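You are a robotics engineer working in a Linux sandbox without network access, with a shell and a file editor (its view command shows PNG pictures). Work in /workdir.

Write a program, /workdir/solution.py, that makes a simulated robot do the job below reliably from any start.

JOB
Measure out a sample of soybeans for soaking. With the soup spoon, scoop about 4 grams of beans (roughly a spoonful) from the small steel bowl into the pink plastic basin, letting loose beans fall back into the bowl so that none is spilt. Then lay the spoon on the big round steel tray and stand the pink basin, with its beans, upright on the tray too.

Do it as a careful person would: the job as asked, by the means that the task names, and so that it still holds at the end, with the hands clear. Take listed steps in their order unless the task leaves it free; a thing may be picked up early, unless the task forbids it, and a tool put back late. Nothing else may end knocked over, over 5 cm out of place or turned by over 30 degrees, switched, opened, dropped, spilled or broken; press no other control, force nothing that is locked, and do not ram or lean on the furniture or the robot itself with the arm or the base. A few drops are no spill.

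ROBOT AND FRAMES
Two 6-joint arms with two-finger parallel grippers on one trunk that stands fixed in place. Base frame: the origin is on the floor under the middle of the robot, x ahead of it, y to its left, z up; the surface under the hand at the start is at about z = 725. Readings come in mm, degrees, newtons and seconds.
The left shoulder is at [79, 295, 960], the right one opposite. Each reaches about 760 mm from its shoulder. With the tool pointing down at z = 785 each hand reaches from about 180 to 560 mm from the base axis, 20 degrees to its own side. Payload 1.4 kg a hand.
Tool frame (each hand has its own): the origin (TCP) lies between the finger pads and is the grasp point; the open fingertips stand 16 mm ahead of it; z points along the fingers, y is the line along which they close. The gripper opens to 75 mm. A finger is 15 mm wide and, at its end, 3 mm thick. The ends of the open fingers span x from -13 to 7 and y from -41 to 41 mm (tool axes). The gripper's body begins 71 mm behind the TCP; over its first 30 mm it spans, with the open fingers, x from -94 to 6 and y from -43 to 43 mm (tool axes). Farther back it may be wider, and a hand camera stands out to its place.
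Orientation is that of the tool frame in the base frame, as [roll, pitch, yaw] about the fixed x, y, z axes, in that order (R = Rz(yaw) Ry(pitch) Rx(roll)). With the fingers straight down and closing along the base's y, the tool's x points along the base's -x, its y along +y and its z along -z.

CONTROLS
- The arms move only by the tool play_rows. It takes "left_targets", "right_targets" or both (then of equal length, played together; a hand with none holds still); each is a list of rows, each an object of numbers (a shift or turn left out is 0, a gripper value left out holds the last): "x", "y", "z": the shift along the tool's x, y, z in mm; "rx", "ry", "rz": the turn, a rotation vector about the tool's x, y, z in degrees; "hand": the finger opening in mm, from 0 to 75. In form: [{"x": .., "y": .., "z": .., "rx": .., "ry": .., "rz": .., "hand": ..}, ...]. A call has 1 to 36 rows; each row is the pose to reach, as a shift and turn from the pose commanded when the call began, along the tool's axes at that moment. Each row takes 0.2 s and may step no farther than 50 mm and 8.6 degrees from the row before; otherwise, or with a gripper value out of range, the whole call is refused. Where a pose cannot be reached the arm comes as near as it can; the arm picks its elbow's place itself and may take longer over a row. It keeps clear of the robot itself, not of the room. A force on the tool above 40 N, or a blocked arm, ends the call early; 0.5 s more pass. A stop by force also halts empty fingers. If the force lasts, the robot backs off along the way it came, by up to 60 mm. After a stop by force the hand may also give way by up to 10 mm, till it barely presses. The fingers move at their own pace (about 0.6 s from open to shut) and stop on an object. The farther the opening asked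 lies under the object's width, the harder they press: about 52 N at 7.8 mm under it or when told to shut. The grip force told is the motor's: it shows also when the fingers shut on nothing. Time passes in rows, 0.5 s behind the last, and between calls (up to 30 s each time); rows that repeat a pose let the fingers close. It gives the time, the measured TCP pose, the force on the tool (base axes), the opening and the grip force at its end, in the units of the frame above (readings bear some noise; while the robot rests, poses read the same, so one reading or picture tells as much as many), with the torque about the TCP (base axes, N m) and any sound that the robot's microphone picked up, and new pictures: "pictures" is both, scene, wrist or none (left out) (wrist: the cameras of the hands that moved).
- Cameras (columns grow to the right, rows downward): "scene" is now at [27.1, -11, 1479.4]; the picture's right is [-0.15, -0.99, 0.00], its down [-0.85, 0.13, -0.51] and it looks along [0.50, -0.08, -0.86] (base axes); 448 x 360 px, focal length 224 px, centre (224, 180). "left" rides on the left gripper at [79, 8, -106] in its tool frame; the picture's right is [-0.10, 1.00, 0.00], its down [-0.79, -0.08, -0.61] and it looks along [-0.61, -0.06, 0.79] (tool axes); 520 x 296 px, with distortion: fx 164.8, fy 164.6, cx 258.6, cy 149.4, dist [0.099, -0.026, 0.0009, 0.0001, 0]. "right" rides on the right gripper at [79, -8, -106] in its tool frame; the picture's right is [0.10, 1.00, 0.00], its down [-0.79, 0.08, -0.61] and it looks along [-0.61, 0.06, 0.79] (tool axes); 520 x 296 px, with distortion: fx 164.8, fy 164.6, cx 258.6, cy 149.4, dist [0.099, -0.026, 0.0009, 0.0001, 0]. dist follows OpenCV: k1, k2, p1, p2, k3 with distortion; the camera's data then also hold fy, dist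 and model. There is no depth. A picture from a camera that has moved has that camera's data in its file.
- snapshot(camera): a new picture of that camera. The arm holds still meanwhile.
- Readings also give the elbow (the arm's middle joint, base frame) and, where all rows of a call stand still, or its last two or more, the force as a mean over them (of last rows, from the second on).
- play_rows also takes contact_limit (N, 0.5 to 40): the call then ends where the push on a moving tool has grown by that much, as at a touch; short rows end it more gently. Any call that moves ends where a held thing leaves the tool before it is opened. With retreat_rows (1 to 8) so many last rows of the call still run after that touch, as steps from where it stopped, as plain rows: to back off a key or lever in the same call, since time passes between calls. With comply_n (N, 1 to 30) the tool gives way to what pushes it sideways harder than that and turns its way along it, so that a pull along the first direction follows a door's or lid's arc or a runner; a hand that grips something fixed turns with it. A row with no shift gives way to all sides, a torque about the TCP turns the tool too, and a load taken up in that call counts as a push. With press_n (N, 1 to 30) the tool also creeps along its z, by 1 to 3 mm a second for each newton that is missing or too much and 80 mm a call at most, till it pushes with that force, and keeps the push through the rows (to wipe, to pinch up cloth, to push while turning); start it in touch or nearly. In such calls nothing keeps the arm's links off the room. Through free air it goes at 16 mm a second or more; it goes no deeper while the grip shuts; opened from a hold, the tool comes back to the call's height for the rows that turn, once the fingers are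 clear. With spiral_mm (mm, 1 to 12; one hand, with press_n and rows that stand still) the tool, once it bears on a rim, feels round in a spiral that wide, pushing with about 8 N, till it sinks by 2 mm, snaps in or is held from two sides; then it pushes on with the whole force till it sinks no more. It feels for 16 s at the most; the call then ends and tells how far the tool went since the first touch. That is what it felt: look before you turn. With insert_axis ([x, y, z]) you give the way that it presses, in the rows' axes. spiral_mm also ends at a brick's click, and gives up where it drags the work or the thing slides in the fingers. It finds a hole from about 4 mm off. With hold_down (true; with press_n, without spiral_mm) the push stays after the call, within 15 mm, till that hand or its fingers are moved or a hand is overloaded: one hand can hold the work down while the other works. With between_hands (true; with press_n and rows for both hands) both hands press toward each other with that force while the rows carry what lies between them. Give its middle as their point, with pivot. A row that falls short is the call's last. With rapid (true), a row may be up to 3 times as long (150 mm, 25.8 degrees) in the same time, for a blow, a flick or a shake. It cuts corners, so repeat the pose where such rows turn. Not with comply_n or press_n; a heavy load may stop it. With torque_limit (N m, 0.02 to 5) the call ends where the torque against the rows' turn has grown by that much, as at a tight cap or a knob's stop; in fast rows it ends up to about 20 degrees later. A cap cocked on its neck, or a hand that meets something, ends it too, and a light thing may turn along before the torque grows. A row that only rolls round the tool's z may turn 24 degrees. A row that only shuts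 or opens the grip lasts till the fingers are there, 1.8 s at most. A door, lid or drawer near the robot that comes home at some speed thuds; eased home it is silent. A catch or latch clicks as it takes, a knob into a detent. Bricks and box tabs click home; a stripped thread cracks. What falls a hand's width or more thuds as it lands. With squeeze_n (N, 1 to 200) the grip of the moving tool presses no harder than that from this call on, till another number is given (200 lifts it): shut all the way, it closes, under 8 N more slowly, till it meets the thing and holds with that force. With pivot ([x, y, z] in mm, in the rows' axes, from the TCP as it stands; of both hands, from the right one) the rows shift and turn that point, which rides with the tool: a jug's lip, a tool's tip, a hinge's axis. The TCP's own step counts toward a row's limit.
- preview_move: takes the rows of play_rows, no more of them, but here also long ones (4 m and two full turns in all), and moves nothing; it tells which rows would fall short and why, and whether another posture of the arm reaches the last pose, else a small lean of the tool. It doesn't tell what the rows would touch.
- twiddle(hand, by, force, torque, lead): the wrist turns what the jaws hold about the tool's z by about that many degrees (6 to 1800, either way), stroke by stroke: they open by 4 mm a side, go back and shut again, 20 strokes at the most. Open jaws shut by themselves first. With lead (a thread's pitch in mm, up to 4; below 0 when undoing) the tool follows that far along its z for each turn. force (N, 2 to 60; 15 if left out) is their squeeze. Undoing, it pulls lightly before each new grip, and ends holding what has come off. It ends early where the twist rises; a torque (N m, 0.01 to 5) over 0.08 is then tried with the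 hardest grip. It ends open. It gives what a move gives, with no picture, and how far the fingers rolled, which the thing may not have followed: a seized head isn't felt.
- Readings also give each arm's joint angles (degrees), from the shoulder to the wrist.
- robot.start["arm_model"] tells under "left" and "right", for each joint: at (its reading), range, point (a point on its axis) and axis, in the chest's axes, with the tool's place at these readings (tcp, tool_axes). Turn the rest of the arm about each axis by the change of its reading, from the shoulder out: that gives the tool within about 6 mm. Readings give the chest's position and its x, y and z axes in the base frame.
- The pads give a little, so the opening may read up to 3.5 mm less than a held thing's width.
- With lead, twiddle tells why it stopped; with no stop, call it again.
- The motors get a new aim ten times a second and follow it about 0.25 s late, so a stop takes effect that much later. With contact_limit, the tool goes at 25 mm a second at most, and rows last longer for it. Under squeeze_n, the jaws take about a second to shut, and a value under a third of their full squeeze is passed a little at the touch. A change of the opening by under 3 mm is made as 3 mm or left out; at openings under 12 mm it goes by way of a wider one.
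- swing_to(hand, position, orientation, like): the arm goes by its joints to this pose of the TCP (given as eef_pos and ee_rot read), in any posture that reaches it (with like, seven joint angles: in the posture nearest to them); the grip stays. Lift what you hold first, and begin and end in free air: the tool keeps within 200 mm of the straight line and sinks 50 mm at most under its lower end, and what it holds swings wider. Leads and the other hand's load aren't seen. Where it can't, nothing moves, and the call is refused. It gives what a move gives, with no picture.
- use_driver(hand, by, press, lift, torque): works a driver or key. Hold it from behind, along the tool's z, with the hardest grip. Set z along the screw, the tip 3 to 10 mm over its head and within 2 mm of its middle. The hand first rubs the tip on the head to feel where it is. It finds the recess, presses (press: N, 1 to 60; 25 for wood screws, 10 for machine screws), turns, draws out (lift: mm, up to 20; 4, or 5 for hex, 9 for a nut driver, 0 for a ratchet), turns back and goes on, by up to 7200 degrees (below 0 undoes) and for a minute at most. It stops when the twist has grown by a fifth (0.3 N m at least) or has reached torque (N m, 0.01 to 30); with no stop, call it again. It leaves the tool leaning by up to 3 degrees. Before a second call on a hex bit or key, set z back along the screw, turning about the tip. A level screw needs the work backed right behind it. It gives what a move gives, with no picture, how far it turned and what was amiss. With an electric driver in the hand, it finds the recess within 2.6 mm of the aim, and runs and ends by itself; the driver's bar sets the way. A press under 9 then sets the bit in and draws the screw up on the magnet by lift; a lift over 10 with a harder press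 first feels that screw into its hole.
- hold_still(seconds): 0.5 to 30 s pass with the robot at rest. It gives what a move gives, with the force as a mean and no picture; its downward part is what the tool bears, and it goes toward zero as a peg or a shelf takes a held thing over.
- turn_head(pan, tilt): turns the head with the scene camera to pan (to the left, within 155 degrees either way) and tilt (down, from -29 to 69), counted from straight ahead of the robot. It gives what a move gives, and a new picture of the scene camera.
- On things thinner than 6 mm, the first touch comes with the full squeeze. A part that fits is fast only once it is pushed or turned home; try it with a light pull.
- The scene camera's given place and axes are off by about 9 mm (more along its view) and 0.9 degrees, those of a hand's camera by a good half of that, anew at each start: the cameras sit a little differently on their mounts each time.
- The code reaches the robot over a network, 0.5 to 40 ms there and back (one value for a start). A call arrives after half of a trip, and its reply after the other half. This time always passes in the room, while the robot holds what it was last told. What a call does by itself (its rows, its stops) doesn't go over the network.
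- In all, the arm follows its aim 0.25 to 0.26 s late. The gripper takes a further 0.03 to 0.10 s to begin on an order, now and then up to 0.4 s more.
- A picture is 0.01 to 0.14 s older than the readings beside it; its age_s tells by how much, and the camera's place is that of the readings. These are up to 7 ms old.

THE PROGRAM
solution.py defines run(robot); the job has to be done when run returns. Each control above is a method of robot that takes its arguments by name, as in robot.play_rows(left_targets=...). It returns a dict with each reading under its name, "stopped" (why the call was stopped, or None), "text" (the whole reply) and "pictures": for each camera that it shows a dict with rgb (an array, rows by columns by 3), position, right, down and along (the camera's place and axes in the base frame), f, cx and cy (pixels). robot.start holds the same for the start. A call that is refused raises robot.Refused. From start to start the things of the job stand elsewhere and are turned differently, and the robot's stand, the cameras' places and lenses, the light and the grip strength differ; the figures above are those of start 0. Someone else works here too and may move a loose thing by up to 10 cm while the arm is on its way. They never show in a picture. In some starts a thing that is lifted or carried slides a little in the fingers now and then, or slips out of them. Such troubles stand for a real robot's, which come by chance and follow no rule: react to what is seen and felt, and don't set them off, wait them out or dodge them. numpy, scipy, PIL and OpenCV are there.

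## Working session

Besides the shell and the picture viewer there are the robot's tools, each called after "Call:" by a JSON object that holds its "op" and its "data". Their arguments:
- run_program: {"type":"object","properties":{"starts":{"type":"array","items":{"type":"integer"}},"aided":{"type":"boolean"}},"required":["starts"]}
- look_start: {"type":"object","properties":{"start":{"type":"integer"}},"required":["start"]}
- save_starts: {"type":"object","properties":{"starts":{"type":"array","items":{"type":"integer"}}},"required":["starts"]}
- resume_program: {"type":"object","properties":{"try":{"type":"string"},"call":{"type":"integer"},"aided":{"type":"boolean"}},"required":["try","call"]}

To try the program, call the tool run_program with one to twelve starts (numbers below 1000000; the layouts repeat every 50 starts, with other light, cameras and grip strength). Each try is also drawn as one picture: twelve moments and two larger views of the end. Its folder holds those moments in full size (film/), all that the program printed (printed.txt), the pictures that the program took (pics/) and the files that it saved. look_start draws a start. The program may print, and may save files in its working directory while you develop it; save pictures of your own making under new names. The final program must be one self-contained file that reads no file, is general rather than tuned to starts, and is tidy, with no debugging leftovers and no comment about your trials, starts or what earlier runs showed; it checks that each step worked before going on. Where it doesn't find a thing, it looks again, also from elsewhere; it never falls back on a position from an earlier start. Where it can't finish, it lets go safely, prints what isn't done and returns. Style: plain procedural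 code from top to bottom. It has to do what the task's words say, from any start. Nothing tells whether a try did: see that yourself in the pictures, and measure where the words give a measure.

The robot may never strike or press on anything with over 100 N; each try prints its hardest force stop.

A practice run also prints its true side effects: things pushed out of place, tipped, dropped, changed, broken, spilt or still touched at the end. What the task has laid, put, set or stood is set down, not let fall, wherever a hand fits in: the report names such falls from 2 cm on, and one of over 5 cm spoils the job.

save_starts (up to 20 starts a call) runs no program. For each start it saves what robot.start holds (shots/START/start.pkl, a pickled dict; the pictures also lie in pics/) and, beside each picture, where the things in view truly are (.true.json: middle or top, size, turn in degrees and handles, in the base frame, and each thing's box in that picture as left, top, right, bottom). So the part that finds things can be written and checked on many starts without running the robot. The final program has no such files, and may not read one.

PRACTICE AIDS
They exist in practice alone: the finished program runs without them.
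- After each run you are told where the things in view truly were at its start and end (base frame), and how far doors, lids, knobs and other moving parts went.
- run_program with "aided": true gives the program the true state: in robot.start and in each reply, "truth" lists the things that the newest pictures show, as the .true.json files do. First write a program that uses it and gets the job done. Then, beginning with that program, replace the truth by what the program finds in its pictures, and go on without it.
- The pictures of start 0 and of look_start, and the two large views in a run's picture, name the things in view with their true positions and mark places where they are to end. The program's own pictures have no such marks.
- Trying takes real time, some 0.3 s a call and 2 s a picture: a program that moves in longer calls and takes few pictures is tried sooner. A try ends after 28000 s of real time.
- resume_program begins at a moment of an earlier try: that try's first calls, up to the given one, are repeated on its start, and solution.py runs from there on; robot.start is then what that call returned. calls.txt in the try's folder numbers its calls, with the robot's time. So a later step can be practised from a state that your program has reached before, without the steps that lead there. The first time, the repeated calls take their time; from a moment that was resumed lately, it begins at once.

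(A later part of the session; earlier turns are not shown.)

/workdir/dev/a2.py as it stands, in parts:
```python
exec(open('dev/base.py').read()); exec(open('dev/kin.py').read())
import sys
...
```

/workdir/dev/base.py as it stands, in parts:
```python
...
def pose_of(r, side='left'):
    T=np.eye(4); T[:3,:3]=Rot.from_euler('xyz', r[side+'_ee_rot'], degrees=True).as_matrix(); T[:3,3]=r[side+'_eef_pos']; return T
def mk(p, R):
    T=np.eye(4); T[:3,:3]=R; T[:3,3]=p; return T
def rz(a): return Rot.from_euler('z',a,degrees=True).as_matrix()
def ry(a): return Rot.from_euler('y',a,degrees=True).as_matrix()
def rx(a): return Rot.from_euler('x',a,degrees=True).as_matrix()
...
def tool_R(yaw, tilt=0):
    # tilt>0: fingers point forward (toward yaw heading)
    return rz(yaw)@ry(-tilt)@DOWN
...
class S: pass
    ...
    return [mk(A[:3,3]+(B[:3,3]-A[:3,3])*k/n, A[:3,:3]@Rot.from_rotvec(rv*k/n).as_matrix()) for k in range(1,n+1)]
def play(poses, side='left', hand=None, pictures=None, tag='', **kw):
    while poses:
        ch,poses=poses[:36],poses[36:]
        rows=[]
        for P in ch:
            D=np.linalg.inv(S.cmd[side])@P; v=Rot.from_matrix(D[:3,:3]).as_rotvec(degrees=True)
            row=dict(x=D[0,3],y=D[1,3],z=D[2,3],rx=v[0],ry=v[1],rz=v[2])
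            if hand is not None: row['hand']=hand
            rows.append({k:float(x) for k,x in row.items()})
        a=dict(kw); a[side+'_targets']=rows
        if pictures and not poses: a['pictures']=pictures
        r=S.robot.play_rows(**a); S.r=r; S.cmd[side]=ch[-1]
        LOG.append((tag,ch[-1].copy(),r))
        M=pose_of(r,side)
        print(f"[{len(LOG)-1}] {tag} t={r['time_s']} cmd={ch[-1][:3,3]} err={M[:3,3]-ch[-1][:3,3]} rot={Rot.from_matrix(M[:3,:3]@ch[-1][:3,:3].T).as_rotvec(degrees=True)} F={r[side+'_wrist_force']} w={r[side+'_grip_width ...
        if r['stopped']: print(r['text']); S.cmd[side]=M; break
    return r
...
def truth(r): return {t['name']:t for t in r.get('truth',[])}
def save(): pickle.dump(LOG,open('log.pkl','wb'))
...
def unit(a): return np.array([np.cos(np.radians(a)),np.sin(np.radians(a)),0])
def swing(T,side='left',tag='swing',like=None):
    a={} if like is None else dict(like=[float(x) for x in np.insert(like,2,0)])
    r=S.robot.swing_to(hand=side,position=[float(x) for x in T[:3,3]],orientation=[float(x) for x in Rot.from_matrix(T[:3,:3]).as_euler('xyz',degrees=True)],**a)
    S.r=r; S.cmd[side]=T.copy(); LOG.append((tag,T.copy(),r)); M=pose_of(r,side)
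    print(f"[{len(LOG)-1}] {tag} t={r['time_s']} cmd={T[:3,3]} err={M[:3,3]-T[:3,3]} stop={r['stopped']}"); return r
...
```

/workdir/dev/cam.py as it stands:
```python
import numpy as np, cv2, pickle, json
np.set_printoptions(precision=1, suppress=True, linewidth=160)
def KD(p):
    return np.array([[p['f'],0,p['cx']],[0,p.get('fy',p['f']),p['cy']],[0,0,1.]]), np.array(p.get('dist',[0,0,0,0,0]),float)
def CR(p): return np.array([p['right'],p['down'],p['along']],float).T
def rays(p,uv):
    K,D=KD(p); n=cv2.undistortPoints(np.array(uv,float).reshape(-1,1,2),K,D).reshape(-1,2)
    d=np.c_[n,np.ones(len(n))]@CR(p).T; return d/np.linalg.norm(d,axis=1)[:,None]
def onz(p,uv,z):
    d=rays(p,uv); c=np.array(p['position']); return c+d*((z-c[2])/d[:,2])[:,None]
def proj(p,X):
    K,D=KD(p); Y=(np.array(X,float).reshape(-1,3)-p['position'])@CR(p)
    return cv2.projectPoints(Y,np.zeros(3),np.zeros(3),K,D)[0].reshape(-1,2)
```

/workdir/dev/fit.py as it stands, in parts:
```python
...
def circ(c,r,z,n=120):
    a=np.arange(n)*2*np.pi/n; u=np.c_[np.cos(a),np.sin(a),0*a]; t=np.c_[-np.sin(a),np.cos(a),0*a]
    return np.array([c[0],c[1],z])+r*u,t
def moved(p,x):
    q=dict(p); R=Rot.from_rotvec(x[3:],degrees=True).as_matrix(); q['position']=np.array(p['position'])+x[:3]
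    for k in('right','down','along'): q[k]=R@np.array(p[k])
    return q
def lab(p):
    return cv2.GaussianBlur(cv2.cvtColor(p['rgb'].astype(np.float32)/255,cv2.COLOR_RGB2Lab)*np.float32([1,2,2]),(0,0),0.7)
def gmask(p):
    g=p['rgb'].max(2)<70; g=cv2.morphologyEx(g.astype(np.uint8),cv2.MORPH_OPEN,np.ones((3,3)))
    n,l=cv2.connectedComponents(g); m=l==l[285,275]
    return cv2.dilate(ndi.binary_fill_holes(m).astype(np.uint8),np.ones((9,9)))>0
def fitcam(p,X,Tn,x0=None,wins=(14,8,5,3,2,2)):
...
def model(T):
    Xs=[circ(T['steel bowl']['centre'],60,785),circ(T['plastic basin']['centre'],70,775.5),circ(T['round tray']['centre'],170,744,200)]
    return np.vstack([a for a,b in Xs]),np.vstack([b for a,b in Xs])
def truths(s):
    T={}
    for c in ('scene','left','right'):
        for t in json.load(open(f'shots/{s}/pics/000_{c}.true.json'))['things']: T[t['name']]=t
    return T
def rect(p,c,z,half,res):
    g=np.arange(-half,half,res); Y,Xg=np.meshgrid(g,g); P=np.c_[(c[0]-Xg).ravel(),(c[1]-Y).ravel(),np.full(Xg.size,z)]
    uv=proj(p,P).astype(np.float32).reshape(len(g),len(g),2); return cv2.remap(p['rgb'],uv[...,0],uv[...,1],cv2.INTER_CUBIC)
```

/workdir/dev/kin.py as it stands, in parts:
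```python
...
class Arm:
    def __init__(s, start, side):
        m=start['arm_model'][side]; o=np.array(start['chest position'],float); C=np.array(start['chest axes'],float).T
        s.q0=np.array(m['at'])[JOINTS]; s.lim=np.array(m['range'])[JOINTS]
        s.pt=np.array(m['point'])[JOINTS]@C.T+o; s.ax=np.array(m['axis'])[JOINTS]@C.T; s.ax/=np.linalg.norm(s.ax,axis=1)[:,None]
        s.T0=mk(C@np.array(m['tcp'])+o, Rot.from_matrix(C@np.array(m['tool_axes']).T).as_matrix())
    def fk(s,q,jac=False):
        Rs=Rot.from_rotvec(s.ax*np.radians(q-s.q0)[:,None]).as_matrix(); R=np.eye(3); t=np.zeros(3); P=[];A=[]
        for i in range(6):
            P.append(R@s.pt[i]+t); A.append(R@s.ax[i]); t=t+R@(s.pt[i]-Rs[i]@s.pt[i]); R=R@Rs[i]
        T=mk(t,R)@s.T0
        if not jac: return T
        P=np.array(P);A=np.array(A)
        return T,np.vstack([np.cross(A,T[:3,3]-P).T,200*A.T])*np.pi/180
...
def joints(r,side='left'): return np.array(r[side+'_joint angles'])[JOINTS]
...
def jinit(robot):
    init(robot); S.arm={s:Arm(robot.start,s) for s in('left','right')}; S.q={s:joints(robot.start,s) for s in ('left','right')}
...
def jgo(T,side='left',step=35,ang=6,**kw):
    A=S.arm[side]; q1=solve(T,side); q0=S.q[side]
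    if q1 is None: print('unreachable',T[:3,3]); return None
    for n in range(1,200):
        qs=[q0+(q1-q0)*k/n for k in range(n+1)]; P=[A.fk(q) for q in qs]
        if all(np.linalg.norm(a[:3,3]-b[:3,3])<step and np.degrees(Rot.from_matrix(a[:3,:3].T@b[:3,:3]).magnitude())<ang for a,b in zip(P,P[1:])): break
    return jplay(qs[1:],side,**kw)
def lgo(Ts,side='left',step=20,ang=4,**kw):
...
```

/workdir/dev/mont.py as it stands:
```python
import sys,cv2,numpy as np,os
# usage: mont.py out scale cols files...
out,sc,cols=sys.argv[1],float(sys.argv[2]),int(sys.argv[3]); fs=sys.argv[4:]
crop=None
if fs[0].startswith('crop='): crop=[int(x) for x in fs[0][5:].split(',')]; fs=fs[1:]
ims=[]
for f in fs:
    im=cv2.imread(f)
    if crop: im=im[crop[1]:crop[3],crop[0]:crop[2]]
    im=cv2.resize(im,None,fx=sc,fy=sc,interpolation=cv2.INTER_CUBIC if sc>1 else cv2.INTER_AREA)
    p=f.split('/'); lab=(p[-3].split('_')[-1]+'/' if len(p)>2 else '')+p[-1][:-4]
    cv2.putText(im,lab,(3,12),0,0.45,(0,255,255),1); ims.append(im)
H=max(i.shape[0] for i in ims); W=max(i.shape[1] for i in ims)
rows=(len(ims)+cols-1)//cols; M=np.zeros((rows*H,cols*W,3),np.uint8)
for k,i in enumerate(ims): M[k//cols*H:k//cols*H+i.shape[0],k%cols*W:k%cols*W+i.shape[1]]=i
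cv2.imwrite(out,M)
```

```bash
cd /workdir; cat > dev/a6.py <<'E'
from fit import *
exec(open('dev/base.py').read()); exec(open('dev/kin.py').read())
def edges(q,I,M,X,Tn,w):
    H,W=M.shape; ok=((X-q['position'])@q['along'])/np.linalg.norm(X-q['position'],axis=1)>0.5
    uv=proj(q,X); t=proj(q,X+Tn)-uv; t/=np.linalg.norm(t,axis=1)[:,None]; n=np.c_[t[:,1],-t[:,0]]
    ok&=(uv[:,0]>3)&(uv[:,0]<W-4)&(uv[:,1]>3)&(uv[:,1]<H-4)
    ok[ok]&=~M[uv[ok,1].astype(int),uv[ok,0].astype(int)]
    s=np.arange(-w-1,w+1.01,.25); P=(uv[ok,None]+s[None,:,None]*n[ok,None]).astype(np.float32)
    V=cv2.remap(I,P[...,0],P[...,1],cv2.INTER_CUBIC,borderMode=cv2.BORDER_REPLICATE)
    G=np.linalg.norm(V[:,8:]-V[:,:-8],axis=2); s=s[4:-4]
    k=(G*np.exp(-.5*(s/w)**2)).argmax(1); return ok,uv[ok]+s[k,None]*n[ok],n[ok],np.minimum(G[np.arange(len(k)),k]/8,1)
def mdl(T,g):
    Xs=[circ(T['steel bowl']['centre'],g[0],g[1],80),circ(T['plastic basin']['centre'],g[2],g[3],80),circ(T['round tray']['centre'],g[4],g[5],120)]
    return np.vstack([a for a,b in Xs]),np.vstack([b for a,b in Xs])
CAM=np.array([79,8,-106.])
def camera(A,q,p,x,M):
    # joint offsets x[:6], mount x[6:12], sag x[12:15]
    T0=A.fk(q); T1=A.fk(q+x[:6]); D=T1@np.linalg.inv(T0); Rm=T1[:3,:3]@Rot.from_rotvec(x[9:12],degrees=True).as_matrix()@T1[:3,:3].T@D[:3,:3]
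    o=dict(p); o['position']=D[:3,:3]@p['position']+D[:3,3]+T1[:3,:3]@x[6:9]
    for k in('right','down','along'): o[k]=Rm@p[k]
    return o
if __name__=='__main__':
  out={}
  for s in (0,4,13):
    L=pickle.load(open(f'runs/010_start{s}/log.pkl','rb')); A=Arm(L[0][2],'left'); V=[]
    for tag,c,r in L:
        p=r.get('pictures',{}).get('left')
        if p is not None: V.append((p,joints(r),lab(p),gmask(p),{**truths(s),**truth(r)}))
    x=np.r_[np.zeros(12),65,785,70,776,170,744]; x0=x.copy(); sd=np.r_[[1]*3,[3]*3,[4]*3,[.5]*3,[5]*6]
    for w in (20,14,10,7,5,3,3,2):
        E=[edges(camera(A,q,p,x,0),I,M,*mdl(T,x[12:]),w) for p,q,I,M,T in V]
        f=lambda x: np.concatenate([wt*((proj(camera(A,q,p,x,0),mdl(T,x[12:])[0][ok])-t)*n).sum(1) for (p,q,I,M,T),(ok,t,n,wt) in zip(V,E)]+[(x-x0)/sd*(3 if w<8 else 10)])
        r=least_squares(f,x,loss='soft_l1',f_scale=max(w/5,.5),max_nfev=8); x=r.x
    print(s,x,np.median(np.abs(r.fun)).round(2))
    for p,q,I,M,T in V:
        c=camera(A,q,p,x,0); y,e,n=fitcam(c,*mdl(T,x[12:]),wins=(5,3,2,2)); c2=moved(c,y)
        print('   ',q,'resid',y,round(e,2),'total',c2['position']-p['position'],Rot.from_matrix(CR(c2)@CR(p).T).as_rotvec(degrees=True)) if s!=4 else None
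        out.setdefault(s,[]).append((c2,T,q))
  pickle.dump(out,open('dev/cal.pkl','wb'))
E
python3 dev/a6.py
```

```text
0 [ -0.5   0.6   0.9  -1.3  -0.5   1.9   3.6  -5.8  -5.1  -0.1  -0.3   0.   58.  781.6  77.2 764.8 169.4 738.1] 0.49
    [14.6 18.9 86.8 74.2 89.6 14.6] resid [-4.5 -0.6 -0.7 -0.1 -0.7  0.3] 0.27 total [-5.5 -9.5 -2.2] [-0.6 -0.7  2.7]
    [17.3 24.  75.7 80.4 90.2  2.2] resid [-3.9 -0.   1.6  0.  -0.6  0.2] 0.26 total [-7.  -7.8 -0.5] [-0.5 -0.6  2.6]
    [33.1 36.4 74.2 64.  89.8 -1.7] resid [-2.7  0.1 -1.3  0.  -0.4 -0.2] 0.26 total [-9.7 -4.4 -4.3] [-0.6 -0.2  2.1]
    [29.3 53.1 55.6 74.8 86.5 44.3] resid [-2.1  3.5 -7.3 -1.1 -0.5  0.8] 0.26 total [ 0.3 -5.1 -9.4] [-1.2 -0.4  3.2]
    [22.2 48.4 74.3 62.3 70.5 76.5] resid [ 1.   6.8  0.4 -1.5  0.2 -0.6] 0.25 total [10.3  2.9 -0.3] [-1.3  0.9  1.6]
    [27.  31.6 96.  51.3 99.7 82.2] resid [ 4.  -2.3  1.5  1.2  2.1 -0.4] 0.37 total [11.1 -9.4 -0.3] [0.9 2.1 2. ]
    [ 9.2 45.8 66.4 74.8 66.1 72.9] resid [-3.4  4.7  1.  -1.1 -1.2 -0.3] 0.24 total [7.7 2.8 0.2] [-1.  -0.3  1.9]
    [ 52.   47.   74.8  64.9 108.8 -71.7] resid [-4.3 -0.8 -0.7  0.1 -1.4 -0.2] 0.28 total [-9.8  9.6 -3.6] [-0.8 -1.3  2.1]
    [ 42.3  39.9  82.1  56.3  75.  -82.2] resid [-3.  -1.6 -0.9  0.1 -0.1  0.4] 0.29 total [-7.4 11.  -5.6] [-0.2  0.8  2.7]
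    [  5.9  26.1 115.7  10.6  88.1  86.2] resid [ 0.2 -0.5  0.9 -0.2  0.1 -0.1] 0.06 total [ 5.  -2.1  4.8] [-1.3  0.4  2. ]
    [ 19.6  26.4 114.2  11.   94.5 -81.4] resid [ 2.4  2.8 -0.4 -0.5  0.4 -0.6] 0.24 total [-9.2 11.8 -8.1] [-2.   0.9  1.1]
    [ 23.6  12.9 118.2  49.   90.1  -6.5] resid [-0.4 -0.4 -1.3 -0.  -0.2  0.2] 0.23 total [-8.8 -6.  -2.3] [-0.5 -0.2  2.6]
    [ 35.2  17.3 121.8  16.3  89.7   0.4] resid [-0.5 -1.9 -0.7  0.2 -0.2  0.1] 0.26 total [-11.   -4.7  -3.3] [-0.9  0.3  2.1]
    [54.9 47.2 60.  57.4 91.2  4.6] resid [-4.5 -1.6  0.3  0.8 -0.7  0.1] 0.21 total [-12.3  -3.4  -3.8] [ 0.1 -0.1  2.3]
4 [ -0.9   1.5  -0.5   1.   -0.4   0.4   0.4  -1.1  -6.9   0.4   0.8   0.   58.4 782.8  79.3 767.9 169.3 742.5] 0.64
13 [  0.1   1.1  -0.6   0.4   0.7  -1.8  -2.7  -0.5  -1.7   0.3   0.1   0.   58.4 784.1  77.8 771.5 169.7 740.9] 0.44
    [15.8 12.9 95.2 71.8 90.  15.8] resid [-3.2 -3.8  1.4  0.3 -0.3  0.2] 0.25 total [ 2.1 -0.9  1.4] [ 0.9  0.5 -1.8]
    [17.1 24.3 75.4 80.3 90.   2.1] resid [-2.1 -1.8  1.2  0.1 -0.2  0.3] 0.24 total [4.  0.  0.7] [ 0.7  0.7 -1.7]
    [29.8 48.8 52.4 73.6 90.  -1.6] resid [ 0.2 -0.5  0.9  0.1  0.  -0.1] 0.25 total [ 5.1  0.3 -1.1] [ 1.1  0.7 -2. ]
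    [19.9 58.7 54.9 70.3 70.7 78. ] resid [-0.2  2.  -2.9 -0.7 -0.3 -0.1] 0.29 total [-1.4  5.8 -9.5] [-0.2 -0.4 -1.9]
    [24.  41.  80.4 57.5 99.9 82.5] resid [ 0.9  3.   0.6 -0.2  0.3 -0.1] 0.23 total [-0.3  6.8 -3.4] [ 0.7  0.9 -2.1]
    [ 7.3 49.7 59.9 76.8 66.  74.8] resid [-0.5  0.3  1.1 -0.4 -0.6  0.1] 0.26 total [-1.4  3.7 -5.2] [-0.  -0.8 -1.6]
    [ 47.3  57.4  55.   72.6 109.1 -73. ] resid [ 3.2  2.1 -3.5 -0.4  0.4  0.5] 0.24 total [ 4.5 -4.  -7.1] [ 1.3  1.3 -1.3]
    [ 38.1  49.6  65.2  63.7  75.3 -83.3] resid [-0.5 -1.1 -2.2  0.1  0.7  0.4] 0.25 total [ 1.3 -5.1 -4.4] [ 1.1  0.8 -1.6]
    [  2.2  25.5 116.5  10.7  86.3  83. ] resid [ 2.4 -1.3  2.5 -0.2  1.2 -0.4] 0.03 total [ 0.6  2.1 -3.3] [ 1.1  1.7 -1.9]
    [ 16.   24.9 117.5   9.7  92.9 -84.6] resid [ 1.  -0.8 -0.6 -0.1  0.4 -0.2] 0.06 total [ 3.3 -4.5 -0.9] [ 1.7  1.4 -1.7]
    [ 23.8  13.3 118.4  48.5  89.9  -6.4] resid [ 2.7 -0.2 -1.4 -0.1 -0.  -0. ] 0.24 total [ 8.5  0.8 -0.5] [ 0.7  0.8 -2. ]
    [ 30.8  25.2 110.1  19.5  90.   -0.5] resid [ 2.3 -0.5 -0.4  0.3  0.2 -0. ] 0.24 total [ 6.1  1.2 -0.5] [ 1.7  0.5 -1.7]
    [50.4 59.  38.5 67.2 89.7  0.4] resid [-2.3 -3.4  2.   1.1 -0.1  0.2] 0.19 total [ 1.7 -3.3 -0.5] [ 2.4 -0.1 -1.6]
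```

```bash
cd /workdir; cat > dev/a7.py <<'E'
from fit import *
C=pickle.load(open('dev/cal.pkl','rb')); rows=[]
for name,z,idx in (('steel bowl',784,[(0,2),(0,3),(13,2),(13,3),(4,7)]),('plastic basin',772,[(0,6),(0,9),(13,5),(13,8),(4,6)])):
    r=[]
    for s,i in idx:
        c,T,q=C[s][i]; im=rect(c,T[name]['centre'],z,90,0.5)[:,:,::-1].copy()
        for rr in (50,60,70,80):
            for a in (0,90,180,270): cv2.ellipse(im,(180,180),(rr*2,rr*2),0,a-3,a+3,(0,255,0),1)
        r.append(im)
    rows.append(np.hstack(r))
cv2.imwrite('dev/v.png',np.vstack(rows))
E
python3 dev/a7.py
```

```text
(no output)
```

View /workdir/dev/v.png

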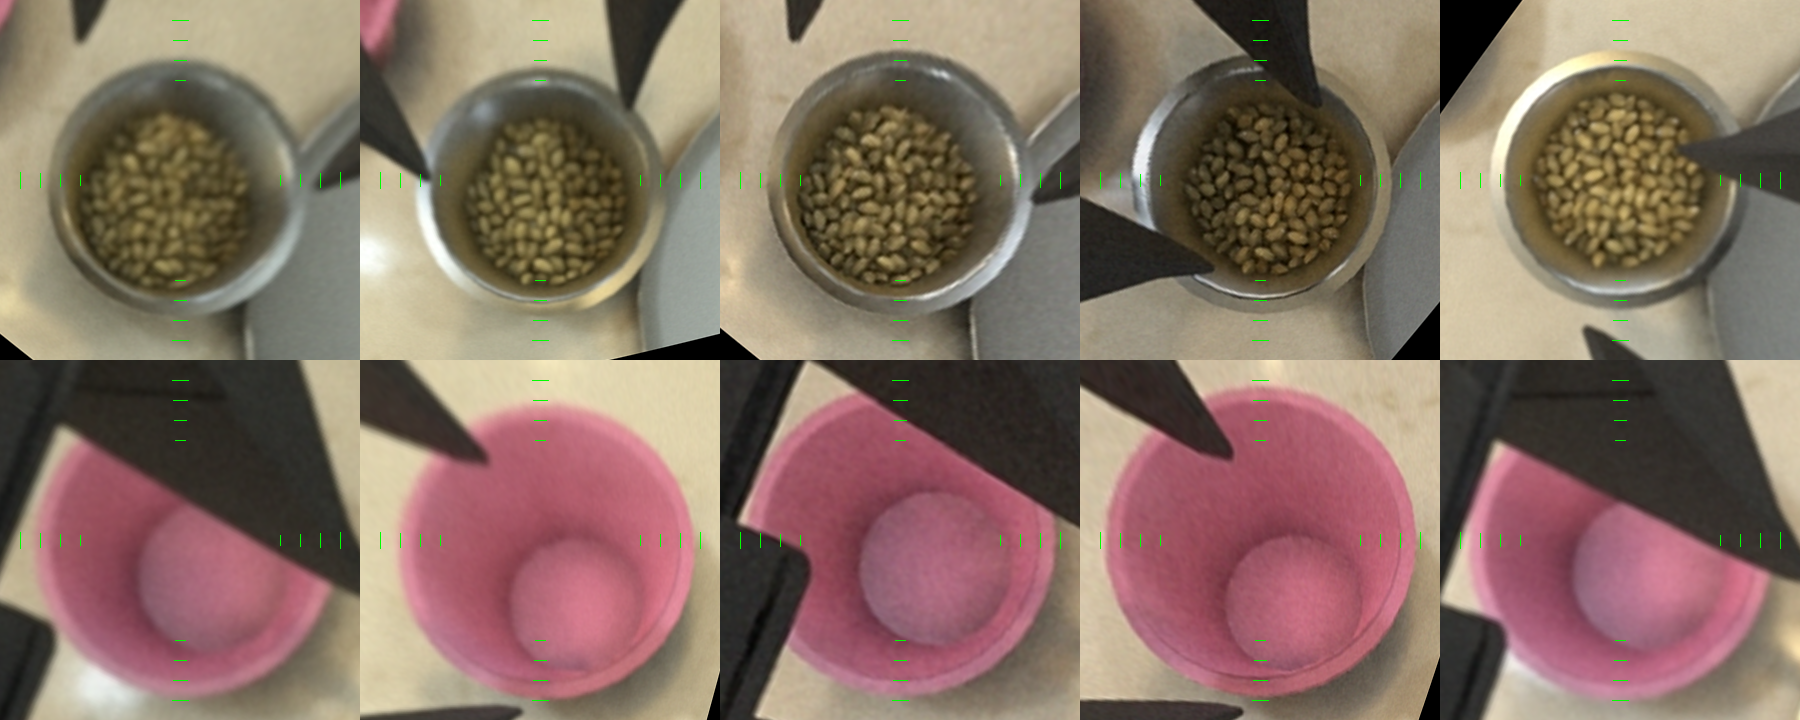

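```bash
cd /workdir; sed -e 's/^    Xs=\[circ.*/    Xs=[circ(T["steel bowl"]["centre"],g[0],g[1],80),circ(T["plastic basin"]["centre"],g[2],g[3],80),circ(T["round tray"]["centre"],g[4],g[5],120),circ(T["steel bowl"]["centre"],g[6],g[7],60)]/' -e 's/x=np.r_\[np.zeros(12),65,785,70,776,170,744\]/x=np.r_[np.zeros(12),65,785,75,775,170,744,58,785]/' -e 's/\[5\]\*6/[3,.3,3,.3,3,2,2,1]/' -e 's/if s!=4 else None/if s==0 else None/' dev/a6.py > dev/a6b.py; python3 dev/a6b.py; cat > dev/a8.py <<'E'
from fit import *
C=pickle.load(open('dev/cal.pkl','rb'))
for s in (0,4,13):
    V=[v for v in C[s][1:8]]; res=[]
    for z in range(740,776,3):
        ims=[cv2.cvtColor(rect(c,T['steel bowl']['centre'],z,25,0.7),cv2.COLOR_RGB2GRAY).astype(np.float32) for c,T,q in V]
        ims=[i-cv2.GaussianBlur(i,(0,0),5) for i in ims]
        res.append(np.mean([cv2.matchTemplate(a,b[2:-2,2:-2],cv2.TM_CCOEFF_NORMED).max() for i,a in enumerate(ims) for b in ims[:i]]))
    print(s,[(z,round(float(r),2)) for z,r in zip(range(740,776,3),res)])
E
python3 dev/a8.py
```

```text
0 [ -0.5   0.2   0.8  -0.9  -0.5   1.9   3.5  -5.5  -5.5   0.   -0.3   0.   58.1 785.   77.2 768.3 169.8 742.2  58.1 785. ] 0.49
    [14.6 18.9 86.8 74.2 89.6 14.6] resid [-3.8  0.3 -1.1 -0.2 -0.7  0.2] 0.26 total [-6.2 -8.   0.5] [-0.8 -0.8  2.6]
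    [17.3 24.  75.7 80.4 90.2  2.2] resid [-2.7  0.5  1.2 -0.  -0.6  0.1] 0.26 total [-7.2 -6.5  2.3] [-0.6 -0.7  2.5]
    [33.1 36.4 74.2 64.  89.8 -1.7] resid [-2.5 -0.1 -1.5  0.1 -0.4 -0.3] 0.27 total [-10.1  -3.8  -0.8] [-0.7 -0.3  2.1]
    [29.3 53.1 55.6 74.8 86.5 44.3] resid [-2.9  3.4 -8.8 -1.1 -0.8  0.8] 0.28 total [-1.  -4.4 -6.8] [-1.4 -0.8  3.2]
    [22.2 48.4 74.3 62.3 70.5 76.5] resid [ 0.3  6.9 -0.  -1.6  0.  -0.7] 0.26 total [9.2 3.5 3.1] [-1.5  0.6  1.6]
    [27.  31.6 96.  51.3 99.7 82.2] resid [ 9.3 -4.4  4.4  1.9  4.1 -0.4] 0.4 total [ 15.9 -11.1   6.2] [1.6 3.8 1.9]
    [ 9.2 45.8 66.4 74.8 66.1 72.9] resid [-2.   4.1  0.6 -1.1 -0.9 -0.3] 0.25 total [8.2 2.8 3.8] [-1.  -0.2  2. ]
    [ 52.   47.   74.8  64.9 108.8 -71.7] resid [-3.7 -0.8 -0.8  0.1 -1.2 -0. ] 0.27 total [-9.4  9.8  0.1] [-0.8 -1.1  2.3]
    [ 42.3  39.9  82.1  56.3  75.  -82.2] resid [-2.6 -1.4 -1.3  0.1  0.   0.5] 0.28 total [-7.  11.5 -2.3] [-0.3  1.   2.8]
    [  5.9  26.1 115.7  10.6  88.1  86.2] resid [ 0.9 -0.5  1.6 -0.3  0.3 -0.2] 0.07 total [ 5.1 -1.9  8.5] [-1.3  0.5  1.9]
    [ 19.6  26.4 114.2  11.   94.5 -81.4] resid [ 2.5  2.5  0.3 -0.4  0.5 -0.5] 0.25 total [-9.3 11.6 -4.2] [-2.   0.9  1.2]
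    [ 23.6  12.9 118.2  49.   90.1  -6.5] resid [ 2.6  0.5 -1.  -0.1  0.1 -0.1] 0.23 total [-6.1 -4.6  0.6] [-0.7  0.   2.3]
    [ 35.2  17.3 121.8  16.3  89.7   0.4] resid [ 0.2 -1.5  0.2  0.2 -0.1  0.1] 0.26 total [-10.3  -3.8   0.3] [-1.   0.3  2. ]
    [54.9 47.2 60.  57.4 91.2  4.6] resid [-4.8 -2.9  0.7  0.9 -0.6  0.3] 0.22 total [-12.8  -3.8   0.5] [ 0.1 -0.   2.5]
4 [ -1.2   0.7  -0.2   1.1  -0.6   0.1   0.3  -1.   -6.    0.4   1.    0.   59.  785.   79.2 770.4 170.3 745.9  59.  785. ] 0.7
13 [  0.1   0.8  -0.5   0.5   0.6  -1.9  -2.9  -0.4  -1.3   0.4   0.1   0.   58.5 785.   77.7 772.7 169.9 742.2  58.4 785.1] 0.44
0 [(740, 0.2), (743, 0.22), (746, 0.24), (749, 0.25), (752, 0.34), (755, 0.47), (758, 0.61), (761, 0.65), (764, 0.59), (767, 0.48), (770, 0.37), (773, 0.28)]
4 [(740, 0.21), (743, 0.23), (746, 0.21), (749, 0.2), (752, 0.3), (755, 0.46), (758, 0.61), (761, 0.68), (764, 0.68), (767, 0.6), (770, 0.48), (773, 0.34)]
13 [(740, 0.11), (743, 0.12), (746, 0.13), (749, 0.15), (752, 0.15), (755, 0.24), (758, 0.42), (761, 0.57), (764, 0.6), (767, 0.6), (770, 0.5), (773, 0.29)]
```

```bash
cd /workdir; sed -i 's/^def save().*/def save(): pickle.dump(LOG,open("log.pkl","wb"))\n_print=print\nDBG=open("dbg.txt","w")\ndef print(*a,**k): _print(*a,file=DBG,flush=True)/' dev/base.py; sed -i 's/^DBG=open("dbg.txt","w")/DBG=open("dbg.txt","w") if "__file__" not in globals() or "dev" not in __file__ else None/' dev/base.py
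cat > dev/t7.py <<'E'
TIP=np.array([67.5,0,13.])
def spoon_at(c,h,s,z,th,roll=0,side=0):
    R=rz(h)@ry(th)@rx(roll); p=np.array([c[0],c[1],0])+unit(h)*s+unit(h+90)*side+[0,0,z]
    return mk(p-R@TIP,R)
def grip_from_truth(r):
    t=truth(r)['soup spoon']; M=pose_of(r); print(t)
    h=t['yaw']-90; a=np.degrees(np.arcsin(M[2,0]))  # tool x elevation
    return t,M
def run(robot):
    jinit(robot); A=S.arm['left']
    swing(pose_of(robot.start),like=joints(robot.start))
    b=np.array(truth(robot.start)['steel bowl']['centre'])
    G=mk([-33.5,0,19.5],tool_R(180,-17))    # tool in the spoon's frame
    def T(*a,**k): return spoon_at(*a,**k)@G
    trials=[[(-15,772,55),(8,748,52),(30,745,42),(43,753,31),(46,768,22),(42,790,12),(35,805,5)],
            [(-25,772,60),(-10,748,58),(20,742,48),(38,745,38),(44,756,29),(46,770,20),(42,790,10),(35,805,5)],
            [(-10,772,40),(15,755,40),(40,752,33),(46,760,26),(47,772,18),(42,790,10),(35,805,5)]]
    rad=np.degrees(np.arctan2(b[1]-300,b[0]-60)); h=rad-90
    r=jgo(T(b,h,20,830,15),pictures='wrist',tag='over'); print(truth(r)['soup spoon'],'expected',spoon_at(b,h,20,830,15)@[0,0,6.5,1],h)
    off=np.array(truth(r)['soup spoon']['centre'])-(pose_of(r)@np.linalg.inv(G)@[0,0,6.5,1])[:3]; print('off',off)
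    b=b-off
    for k,tr in enumerate(trials):
        P=[T(b,h,s,z-off[2],th) for s,z,th in tr]
        r=lgo(P[0],pictures='wrist',tag='entry'); print(truth(r)['soup spoon'])
        r=lgo(P[1:-3],step=6,ang=3,pictures='wrist',tag='dig'); print(truth(r)['soup spoon'],truth(r)['steel bowl'])
        r=lgo(P[-3:],step=6,ang=3,pictures='wrist',tag='lift'); print(truth(r)['soup spoon'],truth(r)['steel bowl'])
        if k<2: r=lgo([T(b,h,20,795,20),T(b,h,10,785,60)],step=10,ang=5,pictures='wrist',tag='back')
    c=np.array([380,200,0])
    lgo([T(b,h,20,830,5),T(c,h,0,830,5),T(c,h,0,760,5),T(c,h,0,745,60)],step=15,ang=5,pictures='wrist',tag='table')
    r=lgo([T(c+[0,-60,0],h,0,780,0)],pictures='both',tag='look'); print(r['text']); print(r['truth'])
    save()
E
cat dev/base.py dev/kin.py dev/t7.py > solution.py
```

```text
(no output)
```

Call:
{"op": "resume_program", "data": {"try": "runs/008_start18", "call": 11, "aided": true}}

```text
start 18: the program crashed; ended at 21 s after 1 calls; force stops 0; side effects: spoon is still touched; picture: runs/011_start18/film.png
truly, at the start (base frame, mm): soup spoon middle [432.0, 305.0, 731.0], turned -5.0 degrees; steel bowl middle [520.0, 100.0, 755.0], turned 90.0 degrees; plastic basin middle [612.0, 327.0, 751.0], turned 174.0 degrees; round tray middle [460.0, -128.0, 735.0], turned 90.0 degrees
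truly, at the end (base frame, mm): soup spoon middle [393.0, 9.0, 887.0], turned -5.0 degrees; steel bowl middle [520.0, 100.0, 755.0], turned 90.0 degrees; plastic basin middle [612.0, 327.0, 751.0], turned 174.0 degrees; round tray middle [460.0, -128.0, 735.0], turned 90.0 degrees; tea cup middle [502.0, -569.0, 781.0], turned 90.0 degrees; tea cup middle [508.0, -645.0, 781.0], turned 90.0 degrees; tea tray middle [615.0, -500.0, 742.0], turned 87.0 degrees; tea cup middle [573.0, -648.0, 781.0], turned 90.0 degrees
Traceback (most recent call last):
  File "solution.py", line 129, in run
    r=jgo(T(b,h,20,830,15),pictures='wrist',tag='over'); print(truth(r)['soup spoon'],'expected',spoon_at(b,h,20,830,15)@[0,0,6.5,1],h)
                                                               ~~~~~^^^
  File "solution.py", line 42, in truth
    def truth(r): return {t['name']:t for t in r.get('truth',[])}
                                               ^^^^^
AttributeError: 'NoneType' object has no attribute 'get'
```

```bash
cd /workdir; R=$(ls -d runs/* | tail -1); echo $R; grep -v "^left\|^right\|^chest" $R/dbg.txt | sed -e "s/'size': \[[^]]*\], //g" -e "s/'name': //g" -e "s/'foot_top_z': //g" | cut -c1-200; python3 dev/mont.py dev/v.png 1.2 5 crop=110,0,410,200 $(ls $R/pics/*left.png | tail -n 14)
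```

```text
runs/011_start18
[1] swing t=21.3 cmd=[400.3  42.8 899.7] err=[0.1 0.4 0.2] stop=None
unreachable [550.3 169.6 862.4]
```

View /workdir/dev/v.png

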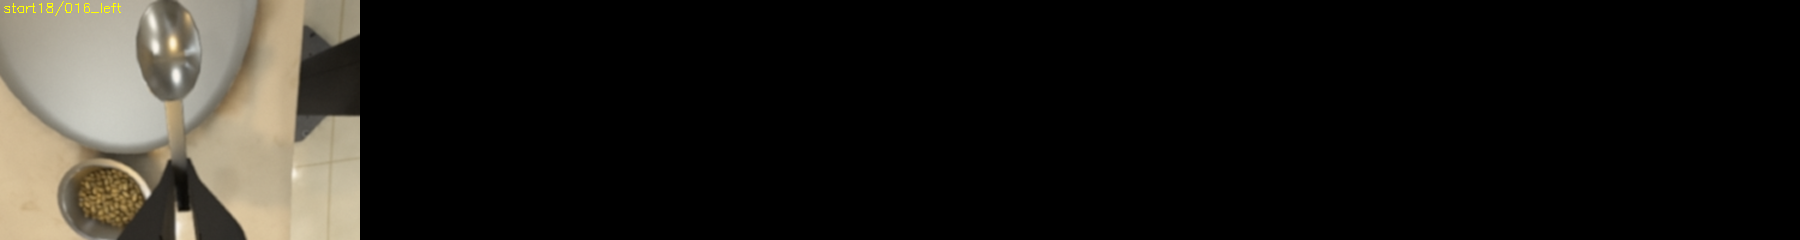

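```bash
cd /workdir; cat >> dev/kin.py <<'E'
def aik(T):
    W=T[:3,3]-166.5*T[:3,2]-44*T[:3,0]-[60,300,960]
    az=np.arctan2(W[1],W[0]); er=np.array([np.cos(az),np.sin(az),0]); et=np.array([-er[1],er[0],0])
    z=T[:3,2]; sg=np.arctan2(z@er,z[2])%(2*np.pi); q5=np.arcsin(np.clip(z@et,-1,1))
    r=W@er-20-74*np.sin(sg); h=W[2]-74*np.cos(sg); c=(r*r+h*h-264**2-252.2**2)/(2*264*252.2)
    if abs(c)>1: return None
    e=np.arccos(c); q2=np.arctan2(r,h)-np.arctan2(252.2*np.sin(e),264+252.2*c); q3=e+np.radians(13.77)
    n=-np.cos(sg)*er+[0,0,np.sin(sg)]
    q6=np.arctan2(-T[:3,1]@n,-T[:3,0]@n)
    return np.degrees([-az,q2,q3,sg-q2-q3,np.pi/2+q5,q6])
E
cat > dev/a9.py <<'E'
exec(open('dev/base.py').read()); exec(open('dev/kin.py').read())
L=pickle.load(open('runs/010_start0/log.pkl','rb')); A=Arm(L[0][2],'left')
for tag,c,r in L[3:14:3]: print(joints(r),aik(pose_of(r)))
TIP=np.array([67.5,0,13.])
def spoon_at(c,h,s,z,th,roll=0):
    R=rz(h)@ry(th)@rx(roll); p=np.array([c[0],c[1],0])+unit(h)*s+[0,0,z]
    return mk(p-R@TIP,R)
def ok(T):
    q=aik(T); return q is not None and (q>A.lim[:,0]+2).all() and (q<A.lim[:,1]-2).all() and q[2]>25
def dmax(tr,G,phi):
    Ds=[D for D in range(300,700,5) if all(ok(spoon_at([60+D,300],phi,*k)@G) for k in tr)]
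    return (Ds[0],Ds[-1]) if Ds else None
for name,tr in (('steep55',[(-15,772,55),(8,748,52),(43,753,31),(42,790,12),(35,805,5)]),('40',[(-10,772,42),(15,755,42),(46,760,26),(42,790,12),(35,800,5)]),('dump',[(20,800,5),(10,770,40),(0,760,70)]),('roll',[(25,795,5),(25,785,15,40),(25,785,15,80)]),('roll-',[(25,795,5),(25,785,15,-40),(25,785,15,-80)])):
  for a in (20,35,60):
    G=mk([-33.5,0,19.5],tool_R(180,-a)); print(name,a,[(phi,dmax(tr,G,phi)) for phi in (60,70,80,90,110,130)])
E
python3 dev/a9.py
```

```text
[33.1 36.4 74.2 64.  89.8 -1.7] [33.1 36.5 74.1 64.  89.7 -1.7]
[27.  31.6 96.  51.3 99.7 82.2] [27.1 31.5 96.  51.3 99.7 82.2]
[ 42.3  39.9  82.1  56.3  75.  -82.2] [ 42.3  39.9  82.1  56.3  75.  -82.3]
[ 23.6  12.9 118.2  49.   90.1  -6.5] [ 23.7  12.8 118.2  49.1  90.1  -6.4]
steep55 20 [(60, None), (70, (300, 475)), (80, (300, 500)), (90, (300, 495)), (110, (300, 440)), (130, (300, 390))]
steep55 35 [(60, (300, 440)), (70, (300, 510)), (80, (300, 515)), (90, (300, 475)), (110, (300, 385)), (130, (300, 320))]
steep55 60 [(60, (300, 565)), (70, (300, 545)), (80, (300, 485)), (90, (300, 390)), (110, None), (130, None)]
40 20 [(60, (300, 310)), (70, (300, 515)), (80, (300, 520)), (90, (300, 495)), (110, (300, 440)), (130, (300, 395))]
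40 35 [(60, (300, 550)), (70, (300, 540)), (80, (300, 520)), (90, (300, 475)), (110, (300, 390)), (130, (300, 325))]
40 60 [(60, (300, 590)), (70, (300, 555)), (80, (300, 485)), (90, (300, 390)), (110, None), (130, None)]
dump 20 [(60, None), (70, None), (80, None), (90, (300, 490)), (110, (300, 430)), (130, (300, 380))]
dump 35 [(60, None), (70, None), (80, (300, 480)), (90, (300, 470)), (110, (300, 375)), (130, (300, 310))]
dump 60 [(60, (300, 510)), (70, (300, 515)), (80, (300, 470)), (90, (300, 370)), (110, None), (130, None)]
roll 20 [(60, None), (70, None), (80, None), (90, None), (110, None), (130, None)]
roll 35 [(60, None), (70, None), (80, None), (90, None), (110, None), (130, None)]
roll 60 [(60, None), (70, None), (80, None), (90, None), (110, None), (130, None)]
roll- 20 [(60, (510, 595)), (70, (480, 560)), (80, (430, 525)), (90, (300, 495)), (110, (300, 435)), (130, (300, 385))]
roll- 35 [(60, (460, 610)), (70, (380, 565)), (80, (300, 520)), (90, (300, 470)), (110, (300, 380)), (130, (300, 315))]
roll- 60 [(60, (300, 625)), (70, (300, 555)), (80, (300, 475)), (90, (300, 380)), (110, None), (130, None)]
```

```bash
cd /workdir; python3 - <<'E'
s=open('dev/t7.py').read()
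s=s.replace("h=rad-90","h=rad-80").replace("(-15,772,55)","(-15,772,52)").replace("(8,748,52)","(8,748,50)").replace("(-25,772,60),(-10,748,58)","(-25,772,52),(-10,745,52)").replace("T(b,h,20,830,15)","T(b,h,20,805,10)").replace("spoon_at(b,h,20,830,15)","spoon_at(b,h,20,805,10)").replace("T(b,h,10,785,60)","T(b,h-4,10,772,58)").replace("T(b,h,20,830,5)","T(b,h,20,810,5)")
s=s.replace("    r=jgo(T(b,h,20,805,10)","    jgo(T(b,h,20,840,0))\n    r=lgo(T(b,h,20,805,10)").replace("c=np.array([380,200,0])","c=np.array([380,200,0]); h2=-105").replace("T(c,h,0,830,5),T(c,h,0,760,5),T(c,h,0,745,60)","T(c,h2,0,810,5),T(c,h2,0,745,5),T(c,h2,0,735,70)").replace("T(c+[0,-60,0],h,0,780,0)","T(c+[0,-60,0],h2,0,760,0)")
open('dev/t7.py','w').write(s)
E
cat > dev/dry.py <<'E'
# kinematic dry run of solution.py from a logged moment
import sys,pickle,numpy as np,runpy,os
from scipy.spatial.transform import Rotation as Rot
exec(open('dev/base.py').read()); exec(open('dev/kin.py').read())
L=pickle.load(open(sys.argv[1]+'/log.pkl','rb')); st=dict(L[int(sys.argv[2])][2]); st['arm_model']=L[0][2]['arm_model']
class Rb:
    start=st; T=pose_of(st)
    def out(s):
        r=dict(st); r['left_eef_pos']=s.T[:3,3]; r['left_ee_rot']=Rot.from_matrix(s.T[:3,:3]).as_euler('xyz',degrees=True); q=aik(s.T)
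        r['left_joint angles']=np.insert(q,2,0); return r
    def swing_to(s,hand,position,orientation,like=None):
        if hand=='left': s.T=mk(position,Rot.from_euler('xyz',orientation,degrees=True).as_matrix())
        return s.out()
    def play_rows(s,left_targets=None,**k):
        if left_targets:
            r=left_targets[-1]; s.T=s.T@mk([r['x'],r['y'],r['z']],Rot.from_rotvec([r['rx'],r['ry'],r['rz']],degrees=True).as_matrix())
        return s.out()
    def snapshot(s,camera): return s.out()
os.makedirs('/tmp/dry',exist_ok=True); os.chdir('/tmp/dry'); runpy.run_path('/workdir/solution.py')['run'](Rb())
os.system('grep -c . dbg.txt; grep "short\|unreach" dbg.txt | head; grep "^\[" dbg.txt | tail -1')
E
cat dev/base.py dev/kin.py dev/t7.py > solution.py; python3 dev/dry.py runs/008_start18 7 2>&1 | tail
```

```text
IK short [613.  247.2 803.1] 20.2 [  5.8  74.   27.   75.8 105.8  81.9]
IK short [625.5 259.  798.8] 31.5 [  5.6  74.6  27.   74.8 109.5  81.5]
IK short [637.9 270.8 794.5] 38.7 [  5.4  75.4  27.   73.3 113.3  81. ]
IK short [650.4 282.7 790.3] 45.7 [  5.3  76.1  27.   71.5 117.   80.4]
IK short [662.9 294.5 786. ] 52.7 [  5.1  77.   27.   69.6 120.8  79.7]
IK short [675.3 306.3 781.7] 59.6 [  4.8  77.9  27.   67.5 124.5  78.8]
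IK short [620.8 309.4 773.9] 1.5 [  5.   85.6  11.6  75.1 124.3  78.9]
IK short [625.8 307.2 772.1] 10.8 [  5.1  86.5  10.4  75.9 124.1  79.2]
grep: write error: Broken pipe
[{'name': 'soup spoon', 'centre': [393.0, 9.0, 887.0], 'size': [40.0, 135.0, 13.0], 'yaw': -5.0, 'tilt': 4, 'foot_top_z': [879.0, 896.0]}, {'name': 'steel bowl', 'centre': [520.0, 100.0, 755.0], 'size': [120.0, 120.0, 61.0], 'yaw': 90.0, 'tilt': 0, 'foot_top_z': [725.0, 786.0]}, {'name': 'plastic basin', 'centre': [612.0, 327.0, 751.0], 'size': [140.0, 140.0, 51.0], 'yaw': 174.0, 'tilt': 0, 'foot_top_z': [725.0, 776.0]}, {'name': 'round tray', 'centre': [460.0, -128.0, 735.0], 'size': [340.0, 340.0, 20.0], 'yaw': 90.0, 'tilt': 0, 'foot_top_z': [725.0, 745.0]}, {'name': 'tea cup', 'centre': [502.0, -569.0, 781.0], 'size': [60.0, 60.0, 45.0], 'yaw': 90.0, 'tilt': 0, 'foot_top_z': [759.0, 804.0]}, {'name': 'tea cup', 'centre': [508.0, -645.0, 781.0], 'size': [60.0, 60.0, 45.0], 'yaw': 90.0, 'tilt': 0, 'foot_top_z': [759.0, 804.0]}, {'name': 'tea tray', 'centre': [615.0, -500.0, 742.0], 'size': [390.0, 320.0, 34.0], 'yaw': 87.0, 'tilt': 0, 'foot_top_z': [725.0, 759.0]}, {'name': 'tea cup', 'centre': [573.0, -648.0, 781.0], 'size': [60.0, 60.0, 45.0], 'yaw': 90.0, 'tilt': 0, 'foot_top_z': [759.0, 804.0]}]
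```

```bash
cd /workdir; sed -i "s/print('off',off)/print('off',off); off=off if np.linalg.norm(off)<25 else np.array([-7.,0,0])/" dev/t7.py; sed -i "s/print(r\['text'\]); print(r\['truth'\])//" dev/t7.py; cat dev/base.py dev/kin.py dev/t7.py > solution.py; python3 dev/dry.py runs/008_start18 7 2>&1 | tail -12 | cut -c1-200
```

```text
/workdir/dev/dry.py:20: SyntaxWarning: invalid escape sequence '\|'
  os.system('grep -c . dbg.txt; grep "short\|unreach" dbg.txt | head; grep "^\[" dbg.txt | tail -1')
47
IK short [543.8 170.1 855.6] 1.1 [ 21.8  66.9  30.6  88.  124.6 100.1]
IK short [539.1 140.6 857.9] 27.9 [ 25.5  71.3  21.5  88.  125.8 100.5]
IK short [538.4 136.3 861.1] 67.9 [ 27.4  68.9  26.1  88.  130.3 102.7]
IK short [539.1 140.6 857.9] 27.9 [ 25.5  71.3  21.5  88.  125.8 100.5]
IK short [538.4 136.3 861.1] 67.9 [ 27.4  68.9  26.1  88.  130.3 102.7]
[16] look t=20.6 cmd=[406.3 238.2 764.7] err=[-0.  0.  0.] rot=[-0.  0. -0.] F=[-5.7, 3.1, -0.6] w=10.9 stop=None
```

```bash
cd /workdir; sed -i "s/T(b,h-4,10,772,58)/T(b,h,20,768,53)/; s/(-25,772,52),(-10,745,52)/(-20,770,49),(-10,745,51)/" dev/t7.py; cat dev/base.py dev/kin.py dev/t7.py > solution.py; python3 -W ignore dev/dry.py runs/008_start18 7 2>&1 | tail -12 | cut -c1-200
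```

```text
47
IK short [543.8 170.1 855.6] 1.1 [ 21.8  66.9  30.6  88.  124.6 100.1]
IK short [536.5 139.8 850.2] 21.2 [ 24.1  70.4  24.   88.  120.7 102.3]
IK short [535.3 134.6 852.6] 64.9 [ 26.1  69.6  25.4  88.  125.  105.1]
IK short [536.5 139.8 850.2] 21.2 [ 24.1  70.4  24.   88.  120.7 102.3]
IK short [535.3 134.6 852.6] 64.9 [ 26.1  69.6  25.4  88.  125.  105.1]
[16] look t=20.6 cmd=[406.3 238.2 764.7] err=[ 0. -0.  0.] rot=[-0.  0. -0.] F=[-5.7, 3.1, -0.6] w=10.9 stop=None
```

Call:
{"op": "resume_program", "data": {"try": "runs/008_start18", "call": 11, "aided": true}}

```text
start 18: the program ran to its end; ended at 63 s after 16 calls; force stops 0; side effects: spilled 8 ml or g; spoon is still touched; something was spilt; picture: runs/012_start18/film.png
truly, at the start (base frame, mm): soup spoon middle [432.0, 305.0, 731.0], turned -5.0 degrees; steel bowl middle [520.0, 100.0, 755.0], turned 90.0 degrees; plastic basin middle [612.0, 327.0, 751.0], turned 174.0 degrees; round tray middle [460.0, -128.0, 735.0], turned 90.0 degrees
truly, at the end (base frame, mm): soup spoon middle [394.0, 207.0, 751.0], turned -21.0 degrees; steel bowl middle [515.0, 90.0, 755.0], turned 91.0 degrees; plastic basin middle [612.0, 327.0, 751.0], turned 174.0 degrees; round tray middle [460.0, -128.0, 735.0], turned 90.0 degrees; tea cup middle [502.0, -569.0, 781.0], turned 90.0 degrees; tea cup middle [508.0, -645.0, 781.0], turned 90.0 degrees; tea tray middle [615.0, -500.0, 742.0], turned 87.0 degrees; tea cup middle [573.0, -648.0, 781.0], turned 90.0 degrees
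```

```bash
cd /workdir; R=$(ls -d runs/* | tail -1); echo $R; grep -v "^left\|^right\|^chest\|want" $R/dbg.txt | sed -e "s/'size': \[[^]]*\], //g" -e "s/'name': //g" -e "s/, 'foot_top_z': \[[^]]*\]//g" -e "s/cmd=.*F=/F=/" -e "s/'//g"| cut -c1-170; python3 dev/mont.py dev/v.png 1.2 5 crop=110,0,410,200 $(ls $R/pics/*left.png | tail -n 14)
```

```text
runs/012_start18
[1] swing t=21.4 cmd=[400.3  42.8 899.7] err=[0.1 0.4 0.2] stop=None
[2]  t=23.1 F=[-13.7, -0.2, -0.6] w=10.9 stop=None
[3] over t=24.2 F=[7.1, 0.3, -0.1] w=10.9 stop=None
{soup spoon, centre: [524.0, 148.0, 805.0], yaw: -19.0, tilt: 15} expected [531.1 146.3 810.3   1. ] -103.4985656759521
off [-6.3  1.  -1.6]
IK short [543.2 169.1 857.2] 3.7 [ 21.9  66.9  30.2  88.  124.6 100.2]
[4] entry t=26.9 F=[-7.4, 3.1, -0.5] w=10.9 stop=None
{soup spoon, centre: [541.0, 154.0, 826.0], yaw: -20.0, tilt: 55}
[5] dig t=30.1 F=[7.1, -2.6, -0.1] w=10.9 stop=None
{soup spoon, centre: [527.0, 125.0, 781.0], yaw: -19.0, tilt: 37} {steel bowl, centre: [520.0, 100.0, 755.0], yaw: 90.0, tilt: 0}
[6] lift t=32.6 F=[-6.8, -0.6, -0.8] w=10.9 stop=None
{soup spoon, centre: [528.0, 132.0, 803.0], yaw: -19.0, tilt: 10} {steel bowl, centre: [518.0, 97.0, 755.0], yaw: 90.0, tilt: 0}
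IK short [535.9 138.7 850.2] 21.1 [ 24.2  70.3  24.2  88.  120.7 102.5]
IK short [534.6 133.6 852.6] 65.1 [ 26.2  69.7  25.2  88.  125.  105.3]
[7] back t=35.1 F=[0.8, 0.4, -0.7] w=10.9 stop=None
[8] entry t=36.3 F=[4.2, -3.3, -1.1] w=10.9 stop=None
{soup spoon, centre: [536.0, 162.0, 816.0], yaw: -20.0, tilt: 53}
[9] dig t=40.2 F=[-2.3, 0.3, -2.8] w=10.9 stop=None
{soup spoon, centre: [524.0, 123.0, 779.0], yaw: -20.0, tilt: 34} {steel bowl, centre: [515.0, 90.0, 755.0], yaw: 91.0, tilt: 0}
[10] lift t=42.5 F=[-8.2, -0.1, 0.3] w=10.9 stop=None
{soup spoon, centre: [527.0, 131.0, 804.0], yaw: -19.0, tilt: 10} {steel bowl, centre: [515.0, 90.0, 755.0], yaw: 91.0, tilt: 0}
IK short [535.9 138.7 850.2] 21.1 [ 24.2  70.3  24.2  88.  120.7 102.5]
IK short [534.6 133.6 852.6] 65.1 [ 26.2  69.7  25.2  88.  125.  105.3]
[11] back t=45.1 F=[1.1, 0.2, -1.0] w=10.9 stop=None
[12] entry t=46.4 F=[0.9, -1.3, -1.8] w=10.9 stop=None
{soup spoon, centre: [534.0, 159.0, 809.0], yaw: -20.0, tilt: 44}
[13] dig t=49.5 F=[4.4, -0.5, -1.5] w=10.9 stop=None
{soup spoon, centre: [525.0, 122.0, 784.0], yaw: -20.0, tilt: 32} {steel bowl, centre: [515.0, 90.0, 755.0], yaw: 91.0, tilt: 0}
[14] lift t=51.7 F=[-7.7, 0.8, -0.8] w=10.9 stop=None
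{soup spoon, centre: [527.0, 131.0, 804.0], yaw: -19.0, tilt: 10} {steel bowl, centre: [515.0, 90.0, 755.0], yaw: 91.0, tilt: 0}
[15] table t=58.9 F=[-4.5, 4.9, 0.5] w=10.9 stop=None
[16] look t=63.0 F=[-3.3, 0.1, 1.6] w=10.9 stop=None
```

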